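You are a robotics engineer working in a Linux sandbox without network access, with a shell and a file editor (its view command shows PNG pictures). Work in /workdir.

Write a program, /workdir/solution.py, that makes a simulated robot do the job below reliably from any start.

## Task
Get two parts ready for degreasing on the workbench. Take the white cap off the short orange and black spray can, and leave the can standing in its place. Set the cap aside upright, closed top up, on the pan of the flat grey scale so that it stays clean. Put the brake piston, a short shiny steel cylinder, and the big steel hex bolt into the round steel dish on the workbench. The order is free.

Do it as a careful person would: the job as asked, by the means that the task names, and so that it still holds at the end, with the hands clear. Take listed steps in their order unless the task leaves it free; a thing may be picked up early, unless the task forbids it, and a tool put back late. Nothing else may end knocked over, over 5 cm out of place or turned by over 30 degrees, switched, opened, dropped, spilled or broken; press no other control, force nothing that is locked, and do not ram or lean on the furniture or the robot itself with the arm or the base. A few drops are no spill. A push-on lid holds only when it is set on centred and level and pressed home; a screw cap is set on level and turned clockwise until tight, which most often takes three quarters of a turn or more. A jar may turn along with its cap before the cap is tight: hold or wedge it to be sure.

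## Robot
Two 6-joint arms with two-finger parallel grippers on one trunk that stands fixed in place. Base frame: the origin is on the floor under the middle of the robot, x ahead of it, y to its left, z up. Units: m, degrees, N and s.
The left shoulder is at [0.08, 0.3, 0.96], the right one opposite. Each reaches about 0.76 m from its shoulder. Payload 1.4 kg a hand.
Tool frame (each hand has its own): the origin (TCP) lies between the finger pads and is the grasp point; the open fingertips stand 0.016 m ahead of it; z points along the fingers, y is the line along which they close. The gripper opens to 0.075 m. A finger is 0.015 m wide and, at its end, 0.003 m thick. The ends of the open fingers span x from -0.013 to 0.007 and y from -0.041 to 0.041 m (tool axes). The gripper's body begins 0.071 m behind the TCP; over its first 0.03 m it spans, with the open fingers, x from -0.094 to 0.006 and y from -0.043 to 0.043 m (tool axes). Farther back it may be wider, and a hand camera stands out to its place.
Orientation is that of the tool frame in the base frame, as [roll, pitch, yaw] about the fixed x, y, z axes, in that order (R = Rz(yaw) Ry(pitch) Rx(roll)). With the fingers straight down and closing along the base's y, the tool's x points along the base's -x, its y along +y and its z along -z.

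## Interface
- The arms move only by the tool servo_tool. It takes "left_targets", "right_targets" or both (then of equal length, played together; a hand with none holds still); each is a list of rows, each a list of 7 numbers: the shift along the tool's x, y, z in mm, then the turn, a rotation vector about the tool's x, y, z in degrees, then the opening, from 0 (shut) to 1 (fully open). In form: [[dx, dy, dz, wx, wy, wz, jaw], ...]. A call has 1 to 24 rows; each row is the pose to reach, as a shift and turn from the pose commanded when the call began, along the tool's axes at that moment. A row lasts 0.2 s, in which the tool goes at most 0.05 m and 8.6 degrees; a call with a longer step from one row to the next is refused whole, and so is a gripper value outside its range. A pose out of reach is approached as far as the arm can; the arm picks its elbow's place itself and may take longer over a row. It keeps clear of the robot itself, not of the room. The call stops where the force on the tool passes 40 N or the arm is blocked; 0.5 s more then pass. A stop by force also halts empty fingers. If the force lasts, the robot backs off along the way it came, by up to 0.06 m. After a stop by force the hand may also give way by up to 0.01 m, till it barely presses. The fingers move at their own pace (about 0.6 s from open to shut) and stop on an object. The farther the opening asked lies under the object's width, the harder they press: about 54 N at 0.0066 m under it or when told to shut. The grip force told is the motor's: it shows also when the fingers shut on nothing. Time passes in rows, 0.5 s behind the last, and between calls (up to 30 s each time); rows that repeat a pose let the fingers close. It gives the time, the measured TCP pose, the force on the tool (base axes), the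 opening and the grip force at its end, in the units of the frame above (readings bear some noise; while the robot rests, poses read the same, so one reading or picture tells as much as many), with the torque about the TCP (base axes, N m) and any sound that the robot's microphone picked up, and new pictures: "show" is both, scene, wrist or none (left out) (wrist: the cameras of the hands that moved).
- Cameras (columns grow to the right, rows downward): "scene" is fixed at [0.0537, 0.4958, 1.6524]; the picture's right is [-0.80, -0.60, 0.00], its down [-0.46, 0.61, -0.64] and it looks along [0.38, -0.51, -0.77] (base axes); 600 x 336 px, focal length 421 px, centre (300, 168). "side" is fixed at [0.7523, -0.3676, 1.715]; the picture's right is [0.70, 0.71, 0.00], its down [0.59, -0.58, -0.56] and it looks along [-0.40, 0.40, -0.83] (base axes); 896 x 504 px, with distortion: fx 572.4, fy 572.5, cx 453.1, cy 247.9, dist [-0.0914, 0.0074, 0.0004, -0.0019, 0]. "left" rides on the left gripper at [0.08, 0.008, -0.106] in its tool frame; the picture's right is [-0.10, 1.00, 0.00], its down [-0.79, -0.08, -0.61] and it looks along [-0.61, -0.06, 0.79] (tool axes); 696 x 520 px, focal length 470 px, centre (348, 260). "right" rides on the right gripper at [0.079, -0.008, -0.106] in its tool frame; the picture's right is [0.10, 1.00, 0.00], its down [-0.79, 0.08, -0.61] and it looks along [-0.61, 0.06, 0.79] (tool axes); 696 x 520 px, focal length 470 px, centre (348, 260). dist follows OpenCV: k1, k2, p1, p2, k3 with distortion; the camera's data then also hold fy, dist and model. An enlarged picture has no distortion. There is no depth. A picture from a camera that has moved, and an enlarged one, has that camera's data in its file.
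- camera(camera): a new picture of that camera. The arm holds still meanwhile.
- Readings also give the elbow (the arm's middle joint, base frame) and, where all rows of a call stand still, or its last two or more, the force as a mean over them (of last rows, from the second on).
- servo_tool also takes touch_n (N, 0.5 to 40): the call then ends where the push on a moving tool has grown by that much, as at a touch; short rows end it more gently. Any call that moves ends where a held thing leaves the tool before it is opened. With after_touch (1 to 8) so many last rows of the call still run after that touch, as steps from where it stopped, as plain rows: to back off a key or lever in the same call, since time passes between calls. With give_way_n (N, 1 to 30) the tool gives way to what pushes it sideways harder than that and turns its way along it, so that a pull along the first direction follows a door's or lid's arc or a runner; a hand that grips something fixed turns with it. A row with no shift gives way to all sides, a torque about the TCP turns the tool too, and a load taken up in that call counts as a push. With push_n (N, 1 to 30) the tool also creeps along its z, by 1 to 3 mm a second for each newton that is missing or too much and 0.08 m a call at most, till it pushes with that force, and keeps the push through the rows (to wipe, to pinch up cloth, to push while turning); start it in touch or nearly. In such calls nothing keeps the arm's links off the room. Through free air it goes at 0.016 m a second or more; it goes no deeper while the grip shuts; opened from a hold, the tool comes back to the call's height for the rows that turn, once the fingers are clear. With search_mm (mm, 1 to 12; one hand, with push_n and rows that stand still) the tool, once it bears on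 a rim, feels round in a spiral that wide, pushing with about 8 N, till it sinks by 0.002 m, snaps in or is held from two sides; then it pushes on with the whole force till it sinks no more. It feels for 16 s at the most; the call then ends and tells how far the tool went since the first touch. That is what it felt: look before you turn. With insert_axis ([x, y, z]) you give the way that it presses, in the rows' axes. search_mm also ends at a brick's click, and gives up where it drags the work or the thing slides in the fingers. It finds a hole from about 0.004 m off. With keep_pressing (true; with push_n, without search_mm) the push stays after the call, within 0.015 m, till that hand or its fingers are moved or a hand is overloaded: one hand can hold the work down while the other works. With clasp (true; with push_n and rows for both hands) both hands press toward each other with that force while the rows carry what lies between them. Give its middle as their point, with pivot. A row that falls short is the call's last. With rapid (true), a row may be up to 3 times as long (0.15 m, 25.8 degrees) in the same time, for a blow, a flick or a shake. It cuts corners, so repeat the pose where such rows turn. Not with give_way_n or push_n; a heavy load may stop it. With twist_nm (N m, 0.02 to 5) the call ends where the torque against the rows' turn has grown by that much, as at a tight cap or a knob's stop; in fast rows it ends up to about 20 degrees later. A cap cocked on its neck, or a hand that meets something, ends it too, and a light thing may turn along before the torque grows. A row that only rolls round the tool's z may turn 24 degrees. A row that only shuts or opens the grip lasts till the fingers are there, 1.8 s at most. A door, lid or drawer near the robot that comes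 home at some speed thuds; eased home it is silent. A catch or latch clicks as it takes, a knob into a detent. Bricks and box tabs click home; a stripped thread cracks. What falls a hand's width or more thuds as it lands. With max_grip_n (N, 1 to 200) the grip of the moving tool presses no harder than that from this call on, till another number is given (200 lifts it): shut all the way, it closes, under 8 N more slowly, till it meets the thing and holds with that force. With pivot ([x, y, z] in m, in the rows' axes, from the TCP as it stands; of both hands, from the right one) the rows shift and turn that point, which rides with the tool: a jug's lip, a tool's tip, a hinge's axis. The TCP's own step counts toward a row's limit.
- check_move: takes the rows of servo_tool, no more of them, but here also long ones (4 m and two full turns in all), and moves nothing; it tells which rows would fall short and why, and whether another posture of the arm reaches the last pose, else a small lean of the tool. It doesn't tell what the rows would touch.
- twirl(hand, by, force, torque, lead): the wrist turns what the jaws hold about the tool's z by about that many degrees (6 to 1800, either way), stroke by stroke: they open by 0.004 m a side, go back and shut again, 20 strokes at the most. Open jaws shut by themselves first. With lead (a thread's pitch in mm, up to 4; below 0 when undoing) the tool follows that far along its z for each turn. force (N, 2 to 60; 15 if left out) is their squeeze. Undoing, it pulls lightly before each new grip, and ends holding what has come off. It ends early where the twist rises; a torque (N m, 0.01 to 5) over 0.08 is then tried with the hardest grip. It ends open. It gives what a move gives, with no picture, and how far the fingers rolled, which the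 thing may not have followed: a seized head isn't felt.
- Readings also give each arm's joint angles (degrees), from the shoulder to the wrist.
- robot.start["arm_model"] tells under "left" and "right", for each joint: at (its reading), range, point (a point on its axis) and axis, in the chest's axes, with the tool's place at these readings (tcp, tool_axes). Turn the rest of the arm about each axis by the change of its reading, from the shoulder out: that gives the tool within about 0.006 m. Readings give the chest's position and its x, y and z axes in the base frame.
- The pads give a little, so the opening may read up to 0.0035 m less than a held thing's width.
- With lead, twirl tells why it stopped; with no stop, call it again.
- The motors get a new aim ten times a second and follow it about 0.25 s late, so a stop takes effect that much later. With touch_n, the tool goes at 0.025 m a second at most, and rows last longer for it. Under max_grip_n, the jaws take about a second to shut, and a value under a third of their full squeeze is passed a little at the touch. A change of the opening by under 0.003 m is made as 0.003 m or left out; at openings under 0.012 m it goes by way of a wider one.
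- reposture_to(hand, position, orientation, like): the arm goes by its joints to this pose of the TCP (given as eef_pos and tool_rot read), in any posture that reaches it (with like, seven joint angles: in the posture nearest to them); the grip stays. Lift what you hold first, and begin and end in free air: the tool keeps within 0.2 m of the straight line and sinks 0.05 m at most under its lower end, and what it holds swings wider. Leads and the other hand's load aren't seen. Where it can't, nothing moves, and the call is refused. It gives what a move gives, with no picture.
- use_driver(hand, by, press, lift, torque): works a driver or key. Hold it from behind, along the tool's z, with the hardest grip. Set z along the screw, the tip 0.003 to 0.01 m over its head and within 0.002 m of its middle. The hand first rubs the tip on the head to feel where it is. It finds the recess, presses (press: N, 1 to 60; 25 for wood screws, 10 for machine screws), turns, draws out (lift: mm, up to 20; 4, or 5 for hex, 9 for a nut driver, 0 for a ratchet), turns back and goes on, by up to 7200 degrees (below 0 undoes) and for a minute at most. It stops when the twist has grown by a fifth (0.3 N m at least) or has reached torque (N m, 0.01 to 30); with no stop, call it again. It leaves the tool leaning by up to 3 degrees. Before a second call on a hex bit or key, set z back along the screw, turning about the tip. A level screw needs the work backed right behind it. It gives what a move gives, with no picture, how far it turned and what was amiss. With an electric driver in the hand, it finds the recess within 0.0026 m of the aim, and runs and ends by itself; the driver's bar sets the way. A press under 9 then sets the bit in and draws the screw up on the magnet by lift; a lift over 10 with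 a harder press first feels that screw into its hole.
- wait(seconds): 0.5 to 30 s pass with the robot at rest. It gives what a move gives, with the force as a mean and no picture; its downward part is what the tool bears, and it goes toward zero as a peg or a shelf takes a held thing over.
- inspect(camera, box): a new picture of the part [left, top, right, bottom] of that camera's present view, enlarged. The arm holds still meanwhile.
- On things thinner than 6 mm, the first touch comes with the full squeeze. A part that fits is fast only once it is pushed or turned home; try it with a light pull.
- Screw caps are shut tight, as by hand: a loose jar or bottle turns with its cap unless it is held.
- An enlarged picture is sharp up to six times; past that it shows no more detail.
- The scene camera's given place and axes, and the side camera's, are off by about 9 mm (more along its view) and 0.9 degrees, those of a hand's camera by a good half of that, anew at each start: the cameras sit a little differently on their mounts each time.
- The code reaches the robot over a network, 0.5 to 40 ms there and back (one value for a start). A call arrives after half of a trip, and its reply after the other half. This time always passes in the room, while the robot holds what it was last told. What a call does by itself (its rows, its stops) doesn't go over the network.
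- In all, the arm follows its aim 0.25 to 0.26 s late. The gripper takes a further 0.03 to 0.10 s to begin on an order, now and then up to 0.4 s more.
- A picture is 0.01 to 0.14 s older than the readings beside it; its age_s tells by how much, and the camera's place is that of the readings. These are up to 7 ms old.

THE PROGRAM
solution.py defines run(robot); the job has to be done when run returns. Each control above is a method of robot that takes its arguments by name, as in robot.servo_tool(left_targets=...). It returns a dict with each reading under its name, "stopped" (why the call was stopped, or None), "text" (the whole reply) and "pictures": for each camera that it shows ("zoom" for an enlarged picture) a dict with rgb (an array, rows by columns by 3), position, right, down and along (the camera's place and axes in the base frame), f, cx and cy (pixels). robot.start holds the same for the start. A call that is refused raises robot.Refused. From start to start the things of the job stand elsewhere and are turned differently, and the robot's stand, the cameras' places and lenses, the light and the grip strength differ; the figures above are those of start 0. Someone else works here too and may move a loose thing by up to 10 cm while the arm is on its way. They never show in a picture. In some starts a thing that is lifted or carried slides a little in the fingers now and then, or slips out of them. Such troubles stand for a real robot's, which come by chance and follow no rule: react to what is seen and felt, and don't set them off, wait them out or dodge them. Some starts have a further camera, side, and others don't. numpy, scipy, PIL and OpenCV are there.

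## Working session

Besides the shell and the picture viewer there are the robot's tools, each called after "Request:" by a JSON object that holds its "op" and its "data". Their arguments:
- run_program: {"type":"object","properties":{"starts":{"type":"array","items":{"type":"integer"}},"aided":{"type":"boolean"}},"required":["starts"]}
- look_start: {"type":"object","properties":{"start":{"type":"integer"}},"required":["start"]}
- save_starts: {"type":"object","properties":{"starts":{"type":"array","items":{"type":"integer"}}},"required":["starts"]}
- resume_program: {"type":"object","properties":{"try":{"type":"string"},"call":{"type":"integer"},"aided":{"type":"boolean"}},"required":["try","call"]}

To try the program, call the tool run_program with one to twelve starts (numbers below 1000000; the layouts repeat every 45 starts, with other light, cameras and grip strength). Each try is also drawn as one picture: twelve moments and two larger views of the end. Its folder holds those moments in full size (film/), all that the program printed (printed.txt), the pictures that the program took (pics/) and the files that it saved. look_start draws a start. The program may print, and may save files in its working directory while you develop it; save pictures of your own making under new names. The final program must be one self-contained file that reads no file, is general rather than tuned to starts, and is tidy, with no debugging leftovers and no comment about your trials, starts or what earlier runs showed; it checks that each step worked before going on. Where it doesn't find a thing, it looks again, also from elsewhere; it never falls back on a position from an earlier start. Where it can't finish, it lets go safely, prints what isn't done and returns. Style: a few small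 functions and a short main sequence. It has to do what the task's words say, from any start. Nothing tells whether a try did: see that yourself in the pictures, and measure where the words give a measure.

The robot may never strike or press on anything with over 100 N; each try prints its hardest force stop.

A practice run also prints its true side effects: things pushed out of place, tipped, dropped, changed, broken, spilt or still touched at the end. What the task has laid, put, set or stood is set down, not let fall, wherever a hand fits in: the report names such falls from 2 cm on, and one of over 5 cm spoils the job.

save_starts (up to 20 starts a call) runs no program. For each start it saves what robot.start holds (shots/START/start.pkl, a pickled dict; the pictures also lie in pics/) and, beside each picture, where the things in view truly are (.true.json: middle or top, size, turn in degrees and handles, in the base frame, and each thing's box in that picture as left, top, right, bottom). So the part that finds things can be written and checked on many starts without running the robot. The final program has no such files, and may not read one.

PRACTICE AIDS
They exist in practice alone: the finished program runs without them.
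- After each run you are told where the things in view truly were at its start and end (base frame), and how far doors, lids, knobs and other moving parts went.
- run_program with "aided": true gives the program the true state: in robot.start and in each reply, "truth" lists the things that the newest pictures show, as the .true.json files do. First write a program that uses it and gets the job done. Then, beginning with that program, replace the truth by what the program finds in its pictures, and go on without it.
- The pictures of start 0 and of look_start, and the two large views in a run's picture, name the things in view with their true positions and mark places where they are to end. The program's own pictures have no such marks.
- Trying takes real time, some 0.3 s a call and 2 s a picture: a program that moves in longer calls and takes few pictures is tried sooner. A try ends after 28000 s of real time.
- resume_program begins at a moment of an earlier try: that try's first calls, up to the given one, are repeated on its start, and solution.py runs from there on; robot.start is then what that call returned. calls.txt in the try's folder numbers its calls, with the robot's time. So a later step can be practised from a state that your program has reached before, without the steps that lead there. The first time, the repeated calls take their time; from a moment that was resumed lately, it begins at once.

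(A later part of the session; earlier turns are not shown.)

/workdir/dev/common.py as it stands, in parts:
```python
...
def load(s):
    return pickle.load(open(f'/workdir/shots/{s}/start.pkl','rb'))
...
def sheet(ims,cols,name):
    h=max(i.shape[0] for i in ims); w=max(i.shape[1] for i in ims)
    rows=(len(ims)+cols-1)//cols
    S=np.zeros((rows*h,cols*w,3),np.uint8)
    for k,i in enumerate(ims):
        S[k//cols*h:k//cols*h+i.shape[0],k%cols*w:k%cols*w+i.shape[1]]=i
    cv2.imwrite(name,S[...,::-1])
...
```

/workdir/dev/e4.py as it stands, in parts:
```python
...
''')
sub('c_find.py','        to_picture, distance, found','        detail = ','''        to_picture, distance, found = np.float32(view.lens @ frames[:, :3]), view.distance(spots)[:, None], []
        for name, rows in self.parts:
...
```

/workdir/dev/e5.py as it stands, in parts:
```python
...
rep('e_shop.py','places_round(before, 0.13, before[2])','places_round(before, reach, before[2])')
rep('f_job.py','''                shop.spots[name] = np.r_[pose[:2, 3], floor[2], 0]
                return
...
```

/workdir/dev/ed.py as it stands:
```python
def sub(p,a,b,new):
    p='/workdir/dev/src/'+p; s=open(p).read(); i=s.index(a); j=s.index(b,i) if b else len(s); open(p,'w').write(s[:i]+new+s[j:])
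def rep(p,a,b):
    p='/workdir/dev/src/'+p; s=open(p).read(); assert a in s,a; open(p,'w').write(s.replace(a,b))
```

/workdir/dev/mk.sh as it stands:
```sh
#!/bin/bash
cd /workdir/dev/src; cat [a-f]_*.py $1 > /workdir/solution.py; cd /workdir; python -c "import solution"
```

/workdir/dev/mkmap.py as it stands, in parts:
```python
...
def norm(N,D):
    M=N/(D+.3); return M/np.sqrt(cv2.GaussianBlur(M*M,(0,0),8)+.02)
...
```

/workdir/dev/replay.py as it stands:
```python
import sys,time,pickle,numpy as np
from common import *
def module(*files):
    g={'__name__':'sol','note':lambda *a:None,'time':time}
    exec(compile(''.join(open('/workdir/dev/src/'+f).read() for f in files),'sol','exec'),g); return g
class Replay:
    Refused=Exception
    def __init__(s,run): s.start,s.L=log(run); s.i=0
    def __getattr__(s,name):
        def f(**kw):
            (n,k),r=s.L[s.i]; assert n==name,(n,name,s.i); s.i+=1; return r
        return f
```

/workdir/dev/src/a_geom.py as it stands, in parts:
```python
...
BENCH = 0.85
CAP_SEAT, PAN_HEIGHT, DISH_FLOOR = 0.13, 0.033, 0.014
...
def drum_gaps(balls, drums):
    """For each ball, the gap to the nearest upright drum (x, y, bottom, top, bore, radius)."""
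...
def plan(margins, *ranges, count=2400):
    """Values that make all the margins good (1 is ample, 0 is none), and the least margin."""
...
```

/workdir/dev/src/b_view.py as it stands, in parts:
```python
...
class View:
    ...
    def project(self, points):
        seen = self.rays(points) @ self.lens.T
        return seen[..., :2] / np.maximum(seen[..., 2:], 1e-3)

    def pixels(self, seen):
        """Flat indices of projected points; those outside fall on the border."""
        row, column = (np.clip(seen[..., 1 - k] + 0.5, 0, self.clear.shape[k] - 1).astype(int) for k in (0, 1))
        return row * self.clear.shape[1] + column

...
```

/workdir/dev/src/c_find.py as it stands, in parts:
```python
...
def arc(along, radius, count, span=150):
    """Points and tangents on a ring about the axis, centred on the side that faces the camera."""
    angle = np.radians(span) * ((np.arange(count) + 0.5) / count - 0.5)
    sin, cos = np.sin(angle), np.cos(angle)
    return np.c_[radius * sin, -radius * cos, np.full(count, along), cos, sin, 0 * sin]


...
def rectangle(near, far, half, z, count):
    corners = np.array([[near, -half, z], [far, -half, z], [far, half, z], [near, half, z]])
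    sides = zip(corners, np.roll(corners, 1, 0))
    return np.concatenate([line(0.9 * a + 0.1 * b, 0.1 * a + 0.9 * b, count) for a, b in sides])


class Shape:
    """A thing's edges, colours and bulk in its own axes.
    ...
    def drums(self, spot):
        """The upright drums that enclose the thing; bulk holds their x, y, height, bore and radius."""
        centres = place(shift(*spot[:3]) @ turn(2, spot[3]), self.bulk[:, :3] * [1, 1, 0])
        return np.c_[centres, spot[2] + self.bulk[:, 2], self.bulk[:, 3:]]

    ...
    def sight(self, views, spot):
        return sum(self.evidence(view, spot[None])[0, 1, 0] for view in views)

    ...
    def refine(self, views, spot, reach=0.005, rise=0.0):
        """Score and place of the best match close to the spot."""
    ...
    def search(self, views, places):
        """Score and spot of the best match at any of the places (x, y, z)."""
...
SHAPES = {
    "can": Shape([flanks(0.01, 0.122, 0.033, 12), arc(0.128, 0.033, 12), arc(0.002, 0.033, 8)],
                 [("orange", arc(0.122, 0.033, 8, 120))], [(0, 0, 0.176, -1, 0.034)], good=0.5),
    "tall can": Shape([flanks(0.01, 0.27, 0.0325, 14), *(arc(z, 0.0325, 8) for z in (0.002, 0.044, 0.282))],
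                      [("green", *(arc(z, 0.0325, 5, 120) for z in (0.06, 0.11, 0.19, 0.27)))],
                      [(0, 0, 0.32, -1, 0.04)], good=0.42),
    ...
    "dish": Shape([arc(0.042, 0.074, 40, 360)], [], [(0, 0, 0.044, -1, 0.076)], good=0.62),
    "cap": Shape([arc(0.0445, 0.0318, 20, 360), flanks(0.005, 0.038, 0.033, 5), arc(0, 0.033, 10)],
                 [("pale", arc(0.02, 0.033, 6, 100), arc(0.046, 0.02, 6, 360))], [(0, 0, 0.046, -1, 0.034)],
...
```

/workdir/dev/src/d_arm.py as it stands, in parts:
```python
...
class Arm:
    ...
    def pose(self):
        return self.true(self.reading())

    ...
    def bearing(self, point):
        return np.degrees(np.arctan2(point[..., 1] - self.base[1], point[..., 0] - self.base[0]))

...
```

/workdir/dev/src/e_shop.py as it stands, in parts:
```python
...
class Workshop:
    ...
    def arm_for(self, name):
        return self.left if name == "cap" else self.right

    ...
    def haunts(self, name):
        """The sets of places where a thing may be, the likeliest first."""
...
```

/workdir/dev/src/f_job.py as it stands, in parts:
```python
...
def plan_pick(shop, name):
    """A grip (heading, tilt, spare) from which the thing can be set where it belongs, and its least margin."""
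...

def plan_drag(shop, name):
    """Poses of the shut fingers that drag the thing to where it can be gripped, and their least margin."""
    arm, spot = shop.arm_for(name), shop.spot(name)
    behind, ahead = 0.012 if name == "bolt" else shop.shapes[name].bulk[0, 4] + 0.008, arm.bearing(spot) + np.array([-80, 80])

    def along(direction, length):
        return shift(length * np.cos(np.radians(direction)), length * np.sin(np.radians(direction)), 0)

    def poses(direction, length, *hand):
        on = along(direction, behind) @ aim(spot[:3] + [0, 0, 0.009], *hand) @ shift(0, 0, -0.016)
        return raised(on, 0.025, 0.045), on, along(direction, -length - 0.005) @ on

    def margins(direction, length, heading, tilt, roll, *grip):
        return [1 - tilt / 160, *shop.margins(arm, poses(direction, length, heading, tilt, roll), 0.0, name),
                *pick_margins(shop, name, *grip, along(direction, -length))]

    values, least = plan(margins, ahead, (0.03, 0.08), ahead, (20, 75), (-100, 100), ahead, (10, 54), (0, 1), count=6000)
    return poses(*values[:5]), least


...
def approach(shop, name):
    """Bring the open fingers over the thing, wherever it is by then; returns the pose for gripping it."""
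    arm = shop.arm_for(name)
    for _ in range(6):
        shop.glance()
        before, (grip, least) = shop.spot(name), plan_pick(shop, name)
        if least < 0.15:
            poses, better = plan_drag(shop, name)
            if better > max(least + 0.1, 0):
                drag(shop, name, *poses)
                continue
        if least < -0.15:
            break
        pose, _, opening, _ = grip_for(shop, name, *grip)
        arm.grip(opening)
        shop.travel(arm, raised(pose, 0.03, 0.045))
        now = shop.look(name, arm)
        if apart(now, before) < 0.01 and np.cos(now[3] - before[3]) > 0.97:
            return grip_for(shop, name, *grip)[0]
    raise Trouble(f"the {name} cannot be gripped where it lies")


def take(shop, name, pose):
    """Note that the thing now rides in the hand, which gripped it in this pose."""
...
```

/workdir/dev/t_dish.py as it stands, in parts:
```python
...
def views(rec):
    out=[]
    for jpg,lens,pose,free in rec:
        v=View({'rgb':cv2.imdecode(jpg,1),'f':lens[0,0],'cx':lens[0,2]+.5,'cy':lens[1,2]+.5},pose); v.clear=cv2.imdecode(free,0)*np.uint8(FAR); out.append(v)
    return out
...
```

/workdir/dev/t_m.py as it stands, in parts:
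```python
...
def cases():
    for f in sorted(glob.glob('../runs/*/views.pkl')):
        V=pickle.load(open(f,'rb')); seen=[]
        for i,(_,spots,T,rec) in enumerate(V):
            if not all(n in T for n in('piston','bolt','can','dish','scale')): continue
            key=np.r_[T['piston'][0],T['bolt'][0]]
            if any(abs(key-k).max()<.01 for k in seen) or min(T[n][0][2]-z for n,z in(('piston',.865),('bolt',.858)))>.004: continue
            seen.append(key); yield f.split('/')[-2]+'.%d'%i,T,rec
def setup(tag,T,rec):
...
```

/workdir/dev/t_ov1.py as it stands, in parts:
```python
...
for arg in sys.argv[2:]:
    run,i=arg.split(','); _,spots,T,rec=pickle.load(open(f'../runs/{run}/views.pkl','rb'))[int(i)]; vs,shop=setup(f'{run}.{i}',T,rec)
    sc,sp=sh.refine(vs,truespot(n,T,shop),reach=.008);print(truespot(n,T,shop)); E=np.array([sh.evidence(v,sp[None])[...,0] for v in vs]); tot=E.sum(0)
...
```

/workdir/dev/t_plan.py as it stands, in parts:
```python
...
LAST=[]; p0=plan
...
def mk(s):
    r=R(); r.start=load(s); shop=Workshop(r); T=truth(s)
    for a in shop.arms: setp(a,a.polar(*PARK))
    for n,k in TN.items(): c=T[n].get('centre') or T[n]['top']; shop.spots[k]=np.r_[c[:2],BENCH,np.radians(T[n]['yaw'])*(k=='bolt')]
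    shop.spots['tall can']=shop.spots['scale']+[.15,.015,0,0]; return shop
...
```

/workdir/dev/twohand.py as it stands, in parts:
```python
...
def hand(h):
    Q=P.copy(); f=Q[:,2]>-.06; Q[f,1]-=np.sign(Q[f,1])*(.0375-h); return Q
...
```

```bash
cd /workdir/dev; cat > t_cl.py <<'E'
# crops round a place given relative to the pan: t_cl.py dx dy z half run...
from t_dish import *
dx,dy,z,h=map(float,sys.argv[1:5]); ims=[]
for run in sys.argv[5:]:
    _,spots,T,rec=pickle.load(open(f'../runs/{run}/views.pkl','rb'))[0]; vs=views(rec); c=np.r_[T['scale'][0][:2]+[dx,dy],z]; k=0
    for i,v in enumerate(vs[:6]):
        p=v.project(c); s=h*v.lens[0,0]/np.linalg.norm(c-v.pose[:3,3]); H=150
        if not(-s<p[0]<v.rgb.shape[1]+s and -s<p[1]<v.rgb.shape[0]+s) or (i and v.clear.take(v.pixels(p))==0) or k==4: continue
        M=np.array([[H/s,0,H-p[0]*H/s],[0,H/s,H-p[1]*H/s]]); im=cv2.warpAffine(np.uint8(v.rgb*(.6+.4*(v.clear>0)[...,None])),M,(2*H,2*H),flags=cv2.INTER_CUBIC); cv2.putText(im,run[-8:]+' '+str(i),(3,14),0,.5,(255,255,0)); ims.append(im); k+=1
sheet(ims,5,'a.png')
E
python t_cl.py 0.19 -0.5 0.866 0.16 042_start100 042_start96 041_start93 040_start71 041_start90 042_start97
```

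```text
(no output)
```

View /workdir/dev/a.png

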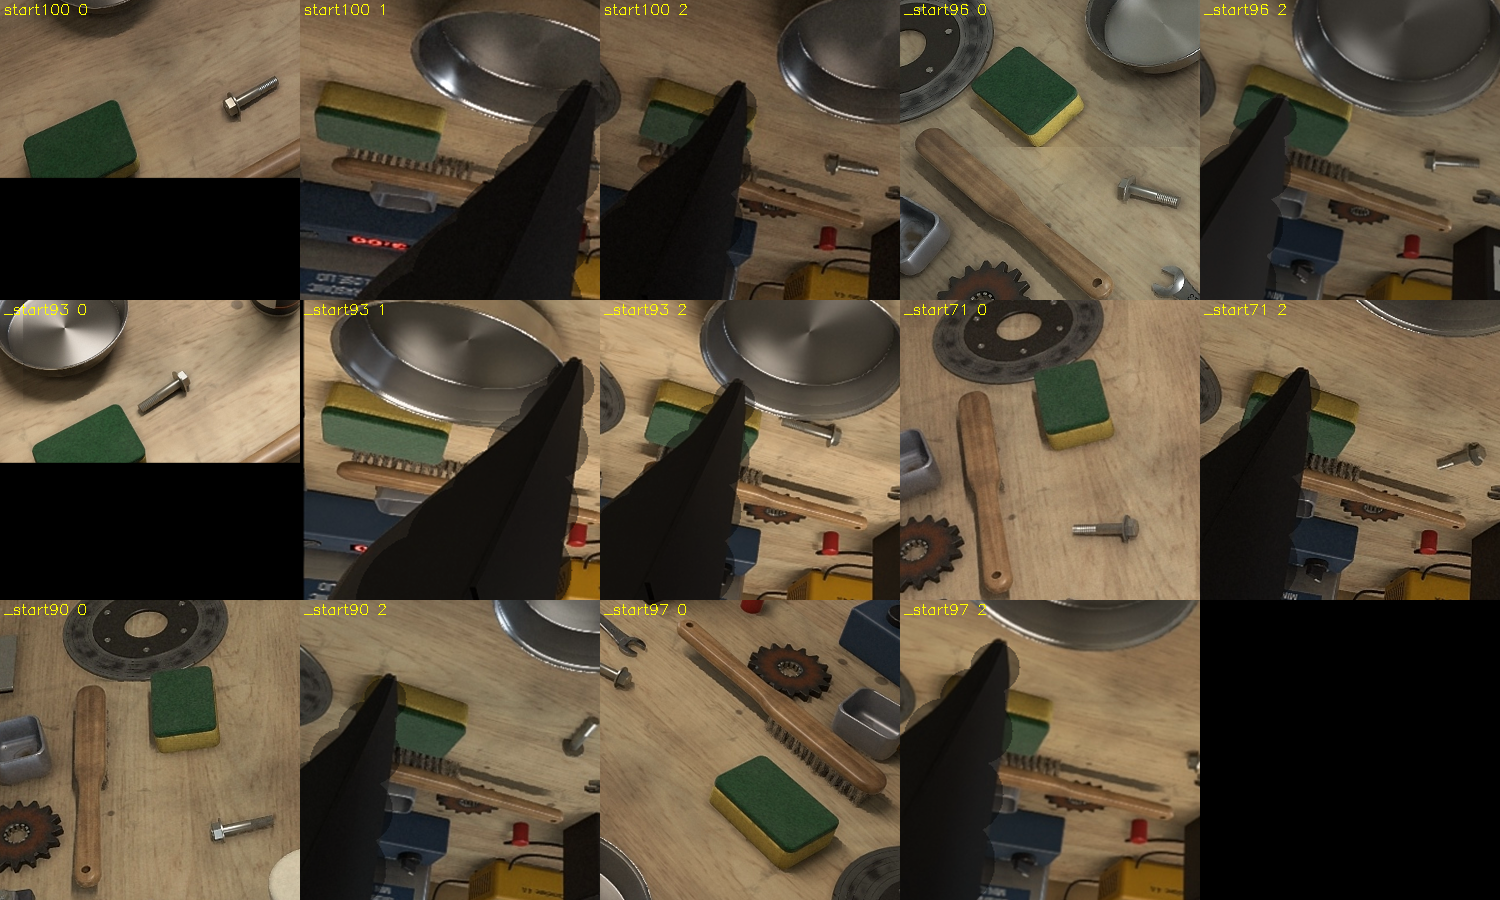

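```bash
cd /workdir/dev; cp -r src old/src6; cat ed.py; cat t_plan.py | head -40; python t_cl.py 0.155 -0.09 0.863 0.08 042_start100 042_start96 041_start93 040_start71 041_start90
```

```text
def sub(p,a,b,new):
    p='/workdir/dev/src/'+p; s=open(p).read(); i=s.index(a); j=s.index(b,i) if b else len(s); open(p,'w').write(s[:i]+new+s[j:])
def rep(p,a,b):
    p='/workdir/dev/src/'+p; s=open(p).read(); assert a in s,a; open(p,'w').write(s.replace(a,b))
from replay import *
g=module(*sorted(f for f in os.listdir('src') if f[0]<'x')); globals().update({k:v for k,v in g.items() if not k.startswith('__')})
TN={'brake piston':'piston','M10 hex bolt':'bolt','steel parts dish':'dish','scale pan':'scale','lid':'can'}
np.set_printoptions(suppress=True,linewidth=220,precision=2)
LAST=[]; p0=plan
def plan2(m,*r,**k):
    v,l=p0(m,*r,**k); LAST[:]=[v,np.minimum(np.array(m(*v),float),.99)]; return v,l
g['plan']=plan2
class R: pass
def mk(s):
    r=R(); r.start=load(s); shop=Workshop(r); T=truth(s)
    for a in shop.arms: setp(a,a.polar(*PARK))
    for n,k in TN.items(): c=T[n].get('centre') or T[n]['top']; shop.spots[k]=np.r_[c[:2],BENCH,np.radians(T[n]['yaw'])*(k=='bolt')]
    shop.spots['tall can']=shop.spots['scale']+[.15,.015,0,0]; return shop
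def setp(a,p): a.readings[a.name+'_eef_pos']=p[:3,3]; a.readings[a.name+'_tool_rot']=Rotation.from_matrix(p[:3,:3]).as_euler('xyz',degrees=True)
M=lambda:''.join('%d'%(m*10) if m>=0 else '-' for m in LAST[1])
if __name__=='__main__':
  for s in (range(int(sys.argv[1]),30,2) if ',' not in sys.argv[1] else eval(sys.argv[1])):
    try: shop=mk(s)
    except KeyError as e: print(s,e); continue
    arm=shop.right; row='%2d'%s; shop.spots['cap']=shop.spots['can']+[0,0,CAP_SEAT,0]
    def put(name,pose,w):
        arm=shop.arm_for(name); arm.readings[arm.name+'_grip_width']=w; take(shop,name,pose)
        wh,_=plan2(lambda *wh:rest_margins(shop,name,w,*arm.grasp,*wh),*RESTING); p=rest_pose(arm,floor_for(shop,name),*arm.grasp,*wh)
        shop.spots[name]=np.r_[p[:2,3],floor_for(shop,name)[2],0]; arm.load=NO_LOAD; return f' put {wh[0]:.0f} {M()}'
    for name in('piston','bolt'):
        if len(sys.argv)>2: del shop.spots[name]; continue
        sp=shop.spots[name]; gr,l=plan_pick(shop,name); v=LAST[0]; row+=f' | {name[0]} h{v[0]-arm.bearing(sp):.0f} t{v[1]:.0f} s{v[2]:.1f} {M()}'
        if l<.15: ps,b=plan_drag(shop,name); row+=f' DRAG {np.round(LAST[0]-arm.bearing(sp)*np.array([1,0,1,0,0,1,0,0]),2)} {M()}'
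        pose,w,_,_=grip_for(name,sp,*v[:3]); row+=(' ends' if w>.04 else '')+put(name,pose,w)
    try: plan_pull(shop)
    except Trouble: row+=' NOPULL'
    v=LAST[0]; c=shop.spots['can']; row+=f' | d{v[6]*1000:.0f} R {v[0]-arm.bearing(c):.0f} t{v[1]:.0f} z{v[2]*1000:.0f} r{v[5]*1000:.0f} L {v[3]-shop.left.bearing(c):.0f} t{v[4]:.0f} {M()}'
    row+=put('cap',round_can(c,*v[3:5]),.065)
    print(row,flush=True)
```

View /workdir/dev/a.png

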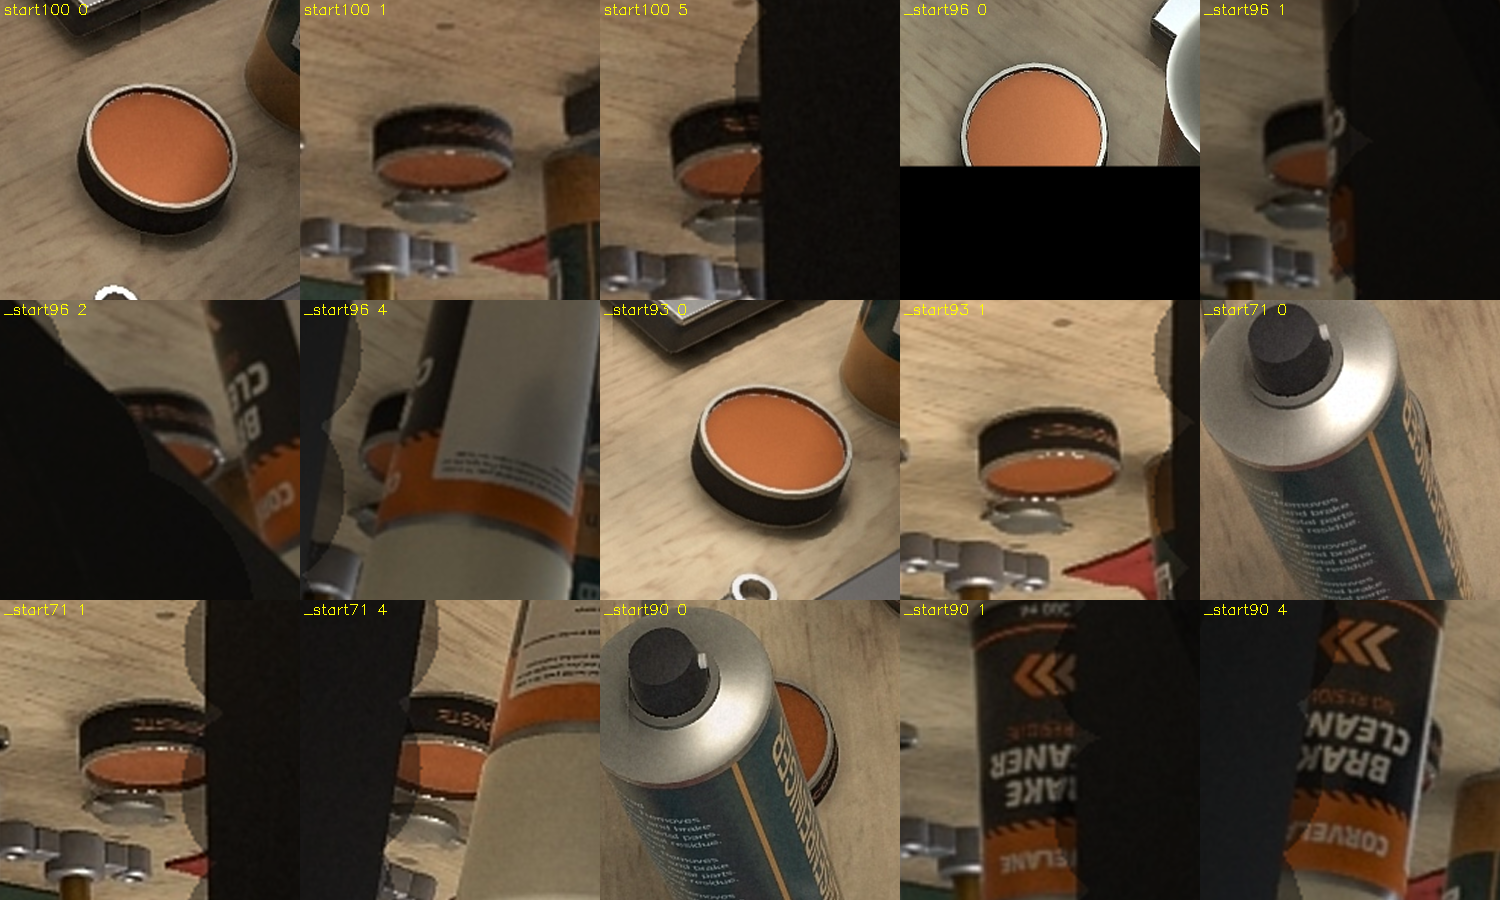

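```bash
cd /workdir/dev; python - <<'E'
from ed import *
rep('c_find.py','''    "cap": Shape(''','''    "sponge": Shape([rectangle(-0.034, 0.034, 0.054, 0.031, 6)], [("green", rectangle(-0.025, 0.025, 0.045, 0.031, 3))],
                    [(x, y, 0.032, -1, 0.022) for x in (-0.015, 0.015) for y in (-0.035, 0, 0.035)],
                    good=0.5, turns=range(-12, 13, 4), boxy=True),
    "tin": Shape([arc(0.025, 0.033, 24, 360), arc(0, 0.034, 8)], [("orange", arc(0.023, 0.02, 8, 360))],
                 [(0, 0, 0.026, -1, 0.036)]),
    "cap": Shape(''')
E
cat > t_sp.py <<'E'
from t_m import *
import time
for tag,T,rec in [c for c in cases() if c[0].endswith('.0') and c[0]>='031'][int(sys.argv[1])::2]:
    vs,shop=setup(tag,T,rec); row=tag
    for n,o in(('sponge',[.16,-.555]),('tin',[.155,-.09])):
        t=time.process_time(); sc,sp=SHAPES[n].search(vs,list(shop.haunts(n))[-1]); tr=np.r_[shop.spots['scale'][:2]+o,BENCH,0]
        s2=SHAPES[n].refine(vs,tr,reach=.012)
        row+=f' | {n} {sc:.2f} err {((sp-tr)*1000)[[0,1,3]].round()} true {s2[0]:.2f} sight {SHAPES[n].sight(vs,tr):.1f} {time.process_time()-t:.0f}s'
    print(row,flush=True)
E
nproc; (python t_sp.py 0 > o1.txt &  python t_sp.py 1 > o2.txt; wait); cat o1.txt o2.txt | sort
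```

```text
2
031_start14.0 | sponge 0.58 err [ -3.  -3. -22.] true 0.58 sight 2.7 4s | tin 0.88 err [ 0. -1.  0.] true 0.87 sight 3.3 2s
031_start18.0 | sponge 0.57 err [-7.  3. 31.] true 0.55 sight 1.9 13s | tin 0.88 err [-3. -1.  0.] true 0.88 sight 2.0 1s
031_start19.0 | sponge 0.57 err [ -5.   3. -54.] true 0.55 sight 2.7 12s | tin 0.88 err [-2. -1.  0.] true 0.88 sight 3.4 1s
031_start21.0 | sponge 0.60 err [ -7. -14. -16.] true 0.63 sight 2.9 3s | tin 0.83 err [-1. -2.  0.] true 0.83 sight 2.0 1s
031_start25.0 | sponge 0.59 err [ 1. -9. -4.] true 0.58 sight 4.4 3s | tin 0.89 err [ 1. -1.  0.] true 0.88 sight 3.0 1s
031_start9.0 | sponge 0.57 err [ -5. -12. -23.] true 0.59 sight 1.4 12s | tin 0.87 err [ 1. -2.  0.] true 0.87 sight 2.0 1s
032_start27.0 | sponge 0.62 err [-6. -7.  6.] true 0.65 sight 3.1 3s | tin 0.89 err [-1. -0.  0.] true 0.89 sight 3.6 0s
032_start45.0 | sponge 0.53 err [-1. -8. 61.] true 0.53 sight 1.7 11s | tin 0.58 err [ 0. -0.  0.] true 0.58 sight 1.7 3s
032_start49.0 | sponge 0.52 err [-3. -1.  3.] true 0.50 sight 2.1 12s | tin 0.78 err [ 0. -4.  0.] true 0.78 sight 1.7 1s
032_start50.0 | sponge 0.55 err [ -4.  -8. -44.] true 0.55 sight 4.2 12s | tin 0.86 err [-2. -1.  0.] true 0.86 sight 3.3 1s
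032_start51.0 | sponge 0.58 err [ 1.  2. 28.] true 0.59 sight 4.0 3s | tin 0.86 err [-2. -3.  0.] true 0.86 sight 2.7 1s
032_start53.0 | sponge 0.57 err [ -7.  -0. -38.] true 0.57 sight 2.8 11s | tin 0.89 err [-3. -5.  0.] true 0.88 sight 3.5 0s
033_start46.0 | sponge 0.53 err [-4. -5. 23.] true 0.49 sight 2.5 13s | tin 0.86 err [0. 1. 0.] true 0.85 sight 3.4 1s
033_start47.0 | sponge 0.59 err [ -3. -10.  22.] true 0.56 sight 2.2 11s | tin 0.80 err [ 1. -1.  0.] true 0.79 sight 1.6 1s
033_start48.0 | sponge 0.56 err [  1.   5. -47.] true 0.53 sight 2.9 12s | tin 0.79 err [-1.  1.  0.] true 0.79 sight 1.2 1s
033_start52.0 | sponge 0.53 err [  2. -11.  42.] true 0.53 sight 1.7 12s | tin 0.84 err [ 3. -2.  0.] true 0.84 sight 2.3 1s
033_start54.0 | sponge 0.49 err [-6. -5. 31.] true 0.48 sight 1.9 11s | tin 0.82 err [-1. -1.  0.] true 0.81 sight 1.2 0s
033_start55.0 | sponge 0.48 err [  1.   6. -22.] true 0.48 sight 2.4 12s | tin 0.75 err [-0.  0.  0.] true 0.76 sight 1.4 1s
035_start52.0 | sponge 0.47 err [  5. -10.  20.] true 0.49 sight 1.7 10s | tin 0.84 err [ 3. -1.  0.] true 0.83 sight 2.3 1s
036_start14.0 | sponge 0.58 err [-5. -3. -7.] true 0.58 sight 2.7 2s | tin 0.87 err [-1.  1.  0.] true 0.88 sight 3.4 2s
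036_start27.0 | sponge 0.59 err [-5. -6. 44.] true 0.59 sight 3.1 2s | tin 0.89 err [-1.  0.  0.] true 0.89 sight 3.6 0s
036_start48.0 | sponge 0.55 err [-0.  4.  9.] true 0.54 sight 2.9 10s | tin 0.79 err [-0.  2.  0.] true 0.79 sight 1.2 1s
036_start53.0 | sponge 0.57 err [ -6.  -0. -47.] true 0.55 sight 2.8 10s | tin 0.89 err [-1. -5.  0.] true 0.88 sight 3.4 0s
037_start56.0 | sponge 0.53 err [ -2. -12. -61.] true 0.52 sight 3.1 9s | tin 0.89 err [ 0. -3.  0.] true 0.88 sight 3.8 0s
037_start57.0 | sponge 0.57 err [ -3. -11. -32.] true 0.55 sight 4.0 10s | tin 0.85 err [-2. -3.  0.] true 0.86 sight 4.3 1s
037_start58.0 | sponge 0.61 err [ -3.   4. -50.] true 0.60 sight 2.3 1s | tin 0.83 err [-3.  1.  0.] true 0.82 sight 2.2 1s
037_start59.0 | sponge 0.56 err [ -0. -12. -47.] true 0.52 sight 2.7 10s | tin 0.89 err [ 1. -0.  0.] true 0.89 sight 4.2 0s
037_start60.0 | sponge 0.54 err [-1. -7. 22.] true 0.52 sight 2.3 9s | tin 0.73 err [-8.  0.  0.] true 0.81 sight 1.2 0s
037_start61.0 | sponge 0.53 err [  1. -11. -66.] true 0.53 sight 4.1 10s | tin 0.87 err [-2. -2.  0.] true 0.88 sight 4.2 1s
038_start62.0 | sponge 0.58 err [ 3. -8.  0.] true 0.59 sight 1.8 2s | tin 0.85 err [-0.  2.  0.] true 0.85 sight 1.3 0s
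038_start63.0 | sponge 0.60 err [-1. -8. 17.] true 0.60 sight 2.3 1s | tin 0.87 err [-1. -0.  0.] true 0.87 sight 2.0 0s
038_start64.0 | sponge 0.56 err [ -2. -14. -66.] true 0.56 sight 3.4 10s | tin 0.87 err [-0. -4.  0.] true 0.86 sight 3.4 1s
038_start65.0 | sponge 0.54 err [-11. -11. -31.] true 0.55 sight 1.8 10s | tin 0.86 err [-2. -3.  0.] true 0.86 sight 2.1 1s
038_start66.0 | sponge 0.65 err [ -3. -10. -17.] true 0.64 sight 2.8 1s | tin 0.85 err [-0.  0.  0.] true 0.85 sight 2.0 0s
038_start67.0 | sponge 0.52 err [ -5. -13. -93.] true 0.49 sight 2.7 9s | tin 0.87 err [ 1. -3.  0.] true 0.87 sight 3.1 1s
039_start68.0 | sponge 0.56 err [  5. -12. -17.] true 0.56 sight 1.2 10s | tin 0.81 err [ 3. -1.  0.] true 0.80 sight 2.7 1s
039_start70.0 | sponge 0.57 err [-8.  4. 19.] true 0.56 sight 3.0 9s | tin 0.89 err [-2.  0.  0.] true 0.89 sight 3.2 0s
039_start71.0 | sponge 0.54 err [-2.  2.  9.] true 0.52 sight 2.3 10s | tin 0.84 err [-0. -2.  0.] true 0.84 sight 2.0 1s
039_start73.0 | sponge 0.53 err [  6. -12. -19.] true 0.53 sight 2.1 11s | tin 0.85 err [ 2. -0.  0.] true 0.85 sight 2.6 1s
039_start74.0 | sponge 0.57 err [ -0.  -5. -50.] true 0.56 sight 3.5 8s | tin 0.77 err [0. 4. 0.] true 0.77 sight 2.1 1s
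040_start47.0 | sponge 0.60 err [ -2. -11.  41.] true 0.59 sight 2.1 2s | tin 0.79 err [-0. -1.  0.] true 0.80 sight 1.5 1s
040_start62.0 | sponge 0.58 err [ 3. -8. -6.] true 0.57 sight 1.8 1s | tin 0.84 err [-1.  1.  0.] true 0.84 sight 1.3 0s
040_start66.0 | sponge 0.64 err [-2. -9. -7.] true 0.65 sight 3.0 1s | tin 0.86 err [1. 0. 0.] true 0.86 sight 2.1 0s
040_start70.0 | sponge 0.57 err [-3.  2. 66.] true 0.57 sight 3.2 8s | tin 0.89 err [-2. -3.  0.] true 0.90 sight 3.1 0s
040_start71.0 | sponge 0.54 err [-3.  3. -1.] true 0.54 sight 2.3 7s | tin 0.85 err [-0. -2.  0.] true 0.84 sight 2.0 1s
040_start74.0 | sponge 0.56 err [ 2. -5. -9.] true 0.54 sight 3.5 8s | tin 0.72 err [-1. 10.  0.] true 0.79 sight 2.1 1s
041_start90.0 | sponge 0.60 err [-3.  3.  6.] true 0.57 sight 2.2 1s | tin 0.79 err [-0. -1.  0.] true 0.79 sight 0.8 2s
041_start91.0 | sponge 0.57 err [-12.  -9. -35.] true 0.50 sight 1.3 9s | tin 0.86 err [-2.  1.  0.] true 0.86 sight 3.4 1s
041_start92.0 | sponge 0.54 err [-2.  1.  6.] true 0.54 sight 2.5 7s | tin 0.83 err [-1.  1.  0.] true 0.82 sight 1.7 1s
041_start93.0 | sponge 0.51 err [ -2. -13. -54.] true 0.51 sight 2.6 8s | tin 0.86 err [-1. -2.  0.] true 0.86 sight 2.2 0s
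041_start94.0 | sponge 0.49 err [  3.   4. -38.] true 0.45 sight 2.3 8s | tin 0.67 err [ 0. -0.  0.] true 0.68 sight 1.3 1s
041_start95.0 | sponge 0.55 err [ -5. -11.  -3.] true 0.55 sight 3.4 6s | tin 0.86 err [ 0. -2.  0.] true 0.86 sight 3.6 0s
042_start100.0 | sponge 0.43 err [  4. -13.   6.] true 0.44 sight 2.4 9s | tin 0.83 err [ 5. -3.  0.] true 0.83 sight 2.2 0s
042_start101.0 | sponge 0.56 err [  0. -13. -31.] true 0.55 sight 2.9 6s | tin 0.90 err [ 0. -3.  0.] true 0.89 sight 3.0 0s
042_start96.0 | sponge 0.58 err [-1. -0. 41.] true 0.58 sight 3.8 1s | tin 0.85 err [-1. -3.  0.] true 0.85 sight 3.1 0s
042_start97.0 | sponge 0.58 err [  0. -19.   0.] true 0.50 sight 1.9 1s | tin 0.82 err [ 5. -4.  0.] true 0.82 sight 1.9 0s
042_start98.0 | sponge 0.59 err [-9.  7. 19.] true 0.61 sight 3.0 1s | tin 0.84 err [-7. -2.  0.] true 0.86 sight 2.9 0s
042_start99.0 | sponge 0.55 err [ 1. -4. 42.] true 0.55 sight 1.5 6s | tin 0.81 err [-1.  2.  0.] true 0.81 sight 1.1 2s
```

```bash
cd /workdir/dev; cat > t_sp2.py <<'E'
from t_m import *
C=[c for c in cases() if c[0].endswith('.0') and c[0]>='041'][:8]; R={}
for tag,T,rec in C:
    vs,shop=setup(tag,T,rec); tr=np.r_[shop.spots['scale'][:2]+[.158,-.559],BENCH,0]
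    for w in(.029,.031,.033):
      for l in(.045,.047,.049,.06):
        for z in(.028,.031):
          R.setdefault((w,l,z),[]).append(Shape([rectangle(-w,w,l,z,6)],turns=range(-12,13,4),boxy=True).refine(vs,tr,reach=.006)[0])
for k,v in sorted(R.items(),key=lambda kv:-np.mean(kv[1]))[:8]: print(k,np.mean(v).round(3))
E
python t_sp2.py
```

```text
(0.031, 0.047, 0.031) 0.734
(0.033, 0.047, 0.028) 0.733
(0.029, 0.047, 0.031) 0.724
(0.031, 0.047, 0.028) 0.723
(0.033, 0.049, 0.028) 0.712
(0.033, 0.047, 0.031) 0.707
(0.029, 0.047, 0.028) 0.707
(0.031, 0.049, 0.028) 0.699
```

```bash
cd /workdir/dev; python - <<'E'
from ed import *
sub('c_find.py','''    "sponge": Shape(''','''    "tin":''','''    "sponge": Shape([rectangle(-0.032, 0.032, 0.047, 0.03, 6)], [("green", rectangle(-0.022, 0.022, 0.038, 0.03, 3))],
                    [(x, y, 0.032, -1, 0.023) for x in (-0.012, 0.012) for y in (-0.028, 0, 0.028)],
                    turns=range(-12, 13, 4), boxy=True),
''')
E
cat > t_mv.py <<'E'
# plans for a bolt or piston that has been moved: t_mv.py parity name count
from t_plan import *
rng=np.random.default_rng(int(sys.argv[1])); name=sys.argv[2]; done=0
while done<int(sys.argv[3]):
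    s=int(rng.integers(30))
    try: shop=mk(s)
    except Exception: continue
    sc=shop.spots['scale']; shop.spots['sponge']=sc+[.16,-.555,0,0]; shop.spots['tin']=sc+[.155,-.09,0,0]
    if name=='bolt': shop.spots['piston']=shop.spots['dish']+[-.025,-.015,DISH_FLOOR,0]
    a=rng.uniform(0,6.283); r=rng.uniform(.05,.1); shop.spots[name]=shop.spots[name]+[r*np.cos(a),r*np.sin(a),0,0]
    d=np.array(shop.drums({name})); balls=np.c_[d[:,:3],d[:,5]]
    if drum_gaps(balls,shop.drums(set(SHAPES)-{name})).min()<.01: continue
    done+=1; rel=(shop.spots[name]-sc)[:2]; row=f'{s:2d} at {shop.spots[name][:2]*1000//1} rel {rel*1000//1} yaw {np.degrees(shop.spots[name][3]):.0f}:'
    for _ in range(5):
        grip,least=plan_pick(shop,name); row+=f' pick {least:.2f}'
        if least<.15:
            poses,better=plan_drag(shop,name); row+=f' drag {better:.2f} {M()}'
            if better>max(least+.1,0): shop.spots[name]=shop.spots[name]+np.r_[poses[2][:3,3]-poses[1][:3,3],0]; continue
        if least<-.15: row+=' FAIL'
        break
    print(row,flush=True)
E
(python t_mv.py 0 bolt 45 > o1.txt &  python t_mv.py 1 bolt 45 > o2.txt; wait); cat o1.txt o2.txt | grep drag; cat o1.txt o2.txt | wc -l
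```

```text
 8 at [ 737. -118.] rel [ 267. -368.] yaw 15: pick -0.19 drag 0.64 69997999 pick 0.79
24 at [ 726. -126.] rel [ 256. -426.] yaw 27: pick 0.13 drag 0.67 69997999 pick 0.80
22 at [ 735. -226.] rel [ 215. -476.] yaw 171: pick 0.12 drag 0.42 69947977 pick 0.39
20 at [624. 111.] rel [ 104. -189.] yaw 138: pick -1.33 drag -0.44 602279-2 FAIL
17 at [684.  32.] rel [  64. -268.] yaw -35: pick -0.35 drag 0.45 69847996 pick 0.48
26 at [758. -88.] rel [ 238. -338.] yaw -21: pick -0.86 drag 0.55 66567965 pick 0.66
12 at [659. -53.] rel [ 189. -303.] yaw -24: pick 0.15 drag 0.35 63557987 pick 0.53
23 at [751. -58.] rel [  81. -308.] yaw 107: pick -0.84 drag 0.34 66437977 pick 0.35
17 at [738.  24.] rel [ 118. -276.] yaw -35: pick -1.45 drag 0.23 53227933 pick 0.24
20 at [622.  81.] rel [ 102. -219.] yaw 138: pick -0.67 drag -0.13 713-7423 FAIL
 7 at [771. -26.] rel [ 201. -276.] yaw 107: pick -1.60 drag 0.05 51027922 pick 0.27
22 at [ 733. -236.] rel [ 213. -486.] yaw 171: pick 0.08 drag 0.37 66837978 pick 0.34
 2 at [600. -24.] rel [  80. -324.] yaw -128: pick 0.11 drag 0.77 78888988 pick 0.85
23 at [763. -64.] rel [  93. -314.] yaw 107: pick -1.07 drag 0.35 65337955 pick 0.35
15 at [640.  45.] rel [ 120. -255.] yaw -147: pick 0.00 drag 0.63 68997999 pick 0.80
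20 at [678. -17.] rel [ 158. -317.] yaw 138: pick -0.85 drag -0.57 6-2-7412 FAIL
 2 at [714. -59.] rel [ 194. -359.] yaw -128: pick 0.10 drag 0.46 69847999 pick 0.47
 2 at [664.  81.] rel [ 144. -219.] yaw -128: pick -0.37 drag -0.31 5-197825 FAIL
20 at [722.  42.] rel [ 202. -258.] yaw 138: pick -1.28 drag -0.27 5-307410 FAIL
10 at [ 806. -134.] rel [ 236. -384.] yaw 96: pick -1.64 drag -0.02 52-27710 FAIL
17 at [673.  27.] rel [  53. -273.] yaw -35: pick -0.10 drag 0.51 69957988 pick 0.57
17 at [767.  11.] rel [ 147. -289.] yaw -35: pick -1.96 drag -0.21 51-2792- FAIL
90
```

```bash
cd /workdir/dev; python - <<'E'
from ed import *
rep('f_job.py','''def plan_drag(shop, name):
    """Poses of the shut fingers that drag the thing to where it can be gripped, and their least margin."""
    arm, spot = shop.arm_for(name), shop.spot(name)
    behind, ahead = 0.012 if name == "bolt" else shop.shapes[name].bulk[0, 4] + 0.008, arm.bearing(spot) + np.array([-80, 80])
''','''def plan_drag(shop, arm, name):
    """The least margin and the poses with which the shut fingers drag the thing to where it can be gripped."""
    spot, behind = shop.spot(name), 0.012 if name == "bolt" else shop.shapes[name].bulk[0, 4] + 0.008
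    ahead, gripping = (hand.bearing(spot) + np.array([-80, 80]) for hand in (arm, shop.arm_for(name)))
''')
rep('f_job.py','''    values, least = plan(margins, ahead, (0.03, 0.08), ahead, (20, 75), (-100, 100), ahead, (10, 54), (0, 1), count=6000)
    return poses(*values[:5]), least
''','''    values, least = plan(margins, (-180, 180), (0.03, 0.1), ahead, (20, 75), (-100, 100), gripping, (10, 54), (0, 1),
                         count=6000)
    return least, poses(*values[:5])
''')
E
cat > t_mv2.py <<'E'
from t_plan import *
name='bolt'
CS=[(20,.624,.111),(20,.622,.081),(20,.678,-.017),(2,.664,.081),(20,.722,.042),(10,.806,-.134),(17,.767,.011),(7,.771,-.026),(17,.738,.024),(22,.735,-.226)]
for s,x,y in CS[int(sys.argv[1])::2]:
    shop=mk(s); sc=shop.spots['scale']; shop.spots['sponge']=sc+[.16,-.555,0,0]; shop.spots['tin']=sc+[.155,-.09,0,0]
    shop.spots['piston']=shop.spots['dish']+[-.025,-.015,DISH_FLOOR,0]; shop.spots[name][:2]=x,y; row=f'{s} {x} {y} can {shop.spots["can"][:2]} tin {shop.spots["tin"][:2]}'
    for arm in shop.arms[::-1]*2:
        l,_=plan_drag(shop,arm,name); row+=f'\n    {arm.name} {l:.2f} {M()} {LAST[0]}'
    print(row,flush=True)
E
(python t_mv2.py 0 > o1.txt &  python t_mv2.py 1 > o2.txt; wait); cat o1.txt o2.txt
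```

```text
20 0.624 0.111 can [0.53 0.1 ] tin [0.68 0.21]
    right -0.12 614-7919 [32.16  0.1  47.62 60.25 53.08 73.9  49.65  1.  ]
    left -0.26 721279-8 [ 89.01   0.05 -58.57  41.41 -32.22  43.53  54.     1.  ]
    right -0.13 613-7919 [32.15  0.1  48.43 59.66 52.62 73.04 51.69  0.85]
    left -0.17 733077-6 [100.94   0.05 -52.32  41.65 -32.42  39.72  54.     0.56]
20 0.678 -0.017 can [0.53 0.1 ] tin [0.68 0.21]
    right -0.60 6-1-8412 [-29.91   0.1   15.63  48.09  32.87  19.07  37.87   0.  ]
    left -0.54 6-3274-9 [-20.78   0.09 -14.51  58.82   7.29   3.67  52.02   0.  ]
    right -0.57 7-1-7422 [-55.22   0.08  28.16  46.86 -34.38  21.13  48.05   0.  ]
    left -0.46 6-1184-2 [-22.98   0.1  -11.69  56.94   0.11   6.82  37.23   0.  ]
20 0.722 0.042 can [0.53 0.1 ] tin [0.68 0.21]
    right -0.25 6-2-7512 [ -6.08   0.07  40.6   62.32 -78.1   19.17  52.44   0.29]
    left -0.22 6020751- [   0.89    0.05  -36.81   59.09 -100.     14.65   51.82    0.29]
    right -0.33 5-3-7412 [ -2.96   0.07  38.38  65.23 -80.62  16.52  51.7    0.08]
    left -0.38 5220742- [ 13.89   0.04 -68.27  68.36  71.63  12.66  51.56   0.13]
17 0.767 0.011 can [0.69 0.11] tin [0.78 0.21]
    right -0.19 51-27842 [ 21.71   0.1   37.78  66.88 -88.38   7.34  49.67   0.78]
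    left -0.30 5--27933 [ 16.87   0.1   16.73  73.43 -82.05  10.62  50.63   0.96]
    right -0.18 51-27742 [ 39.43   0.1   37.67  66.77 -89.17   8.43  50.16   0.64]
    left -0.29 5--27823 [ 12.85   0.1   16.79  72.76 -86.05  10.19  51.09   0.79]
17 0.738 0.024 can [0.69 0.11] tin [0.78 0.21]
    right 0.23 53227965 [30.96  0.1  12.35 65.35 84.78  7.44 48.51  0.99]
    left 0.35 54537955 [ 38.85   0.1  -16.93  66.53  66.91   3.27  48.94   0.95]
    right 0.21 53237974 [ 31.55   0.1   39.34  64.55 -86.19   4.94  47.86   0.86]
    left 0.35 53637964 [ 33.66   0.1  -20.77  67.34  69.67   2.9   48.13   0.94]
20 0.622 0.081 can [0.53 0.1 ] tin [0.68 0.21]
    right 0.18 63927919 [15.81  0.1  30.59 54.71 53.36 52.34 51.75  0.85]
    left -0.07 625-7529 [16.29  0.09 27.01 60.52 52.5  76.54 50.75  0.18]
    right 0.13 63617629 [15.38  0.1  38.74 53.71 50.21 54.69 51.73  0.48]
    left 0.08 60227429 [39.58  0.1  30.79 56.85 42.6   3.78 50.99  0.  ]
2 0.664 0.081 can [0.53 0.02] tin [0.68 0.21]
    right -0.34 5-197926 [ 64.44   0.09  84.    75.   -74.78  51.06  45.66   1.  ]
    left 0.51 68797855 [ 77.06   0.08 -45.54  51.14 -39.96  44.39  49.02   0.79]
    right -0.33 5-197826 [ 71.39   0.07  84.47  74.42 -76.95  48.04  50.12   0.81]
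    left 0.55 67787856 [ 78.44   0.08 -47.82  53.12 -37.06  41.88  48.56   0.77]
10 0.806 -0.134 can [0.49 0.12] tin [0.72 0.16]
    right 0.04 51037921 [-22.65   0.1   -2.44  69.73  68.94   4.67  51.54   0.99]
    left -2.48 5--27921 [-19.76   0.1  -30.47  73.01  67.61   3.36  51.4    0.89]
    right 0.02 51037822 [-21.84   0.1   -3.97  68.44  74.37   5.44  51.35   0.75]
    left -2.54 50-17923 [-14.28   0.1  -29.99  68.23  90.11   0.97  51.6    1.  ]
7 0.771 -0.026 can [0.47 0.08] tin [0.72 0.16]
    right 0.09 51037963 [ -1.19   0.1   33.7   66.73 -89.34  16.78  48.72   1.  ]
    left -0.73 5--27922 [-14.96   0.1  -32.96  70.82 -86.05  15.18  51.35   0.83]
    right 0.10 52037852 [ 49.92   0.1   37.33  66.67 -88.7   16.42  49.17   0.68]
    left -0.71 5--27821 [-16.82   0.1  -32.87  70.78 -89.4   18.72  51.15   0.78]
22 0.735 -0.226 can [0.6  0.06] tin [0.68 0.16]
    right 0.58 69977958 [-42.95   0.1   -7.9   56.86 -86.64 -24.85  48.93   0.94]
    left -2.09 51-77721 [-107.01    0.03  -27.02   66.73  -89.02    5.18   51.16    0.57]
    right 0.45 69947877 [-48.64   0.06  -8.36  57.44 -85.44  24.18  46.69   0.82]
    left -2.04 51-67922 [-110.6     0.03  -55.36   67.43   88.98   11.23   51.66    0.9 ]
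```

```bash
cd /workdir/dev; cp old/src6/f_job.py src/f_job.py; python - <<'E'
from ed import *
rep('f_job.py','''    arm, spot = shop.arm_for(name), shop.spot(name)
    behind, ahead = 0.012 if name == "bolt" else shop.shapes[name].bulk[0, 4] + 0.008, arm.bearing(spot) + np.array([-80, 80])
''','''    arm, spot = shop.arm_for(name), shop.spot(name)
    behind = 0.012 if name == "bolt" else shop.shapes[name].bulk[0, 4] + 0.008
    ahead = arm.bearing(spot) + np.array([-80, 80])
''')
rep('f_job.py','(0.03, 0.08), ahead, (20, 75)','(0.03, 0.1), ahead, (20, 75)')
rep('f_job.py','better > max(least + 0.1, 0)','better > max(least + 0.1, -0.3)')
E
sed -i 's/max(least+.1,0)/max(least+.1,-.3)/' t_mv.py
(python t_mv.py 2 piston 45 > o1.txt &  python t_mv.py 3 bolt 45 > o2.txt; wait); cat o1.txt o2.txt | grep drag; cat o1.txt o2.txt | wc -l
```

```text
29 at [479. 263.] rel [ -41. -137.] yaw 0: pick -0.51 drag 0.64 69897999 pick 0.77
28 at [ 723. -158.] rel [ 203. -458.] yaw 95: pick 0.02 drag 0.35 69937999 pick 0.35
17 at [804. -11.] rel [ 184. -311.] yaw -35: pick -2.56 drag -0.86 52-2791- FAIL
20 at [592.  47.] rel [  72. -253.] yaw 138: pick -0.60 drag 0.55 76857989 pick 0.58
 7 at [720.   7.] rel [ 150. -243.] yaw 107: pick -0.75 drag 0.33 67537998 pick 0.35
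12 at [684. -55.] rel [ 214. -305.] yaw -24: pick -0.12 drag 0.35 63367986 pick 0.70
90
```

```bash
cd /workdir/dev; ./mk.sh z_dev.py
```

```text
(no output)
```

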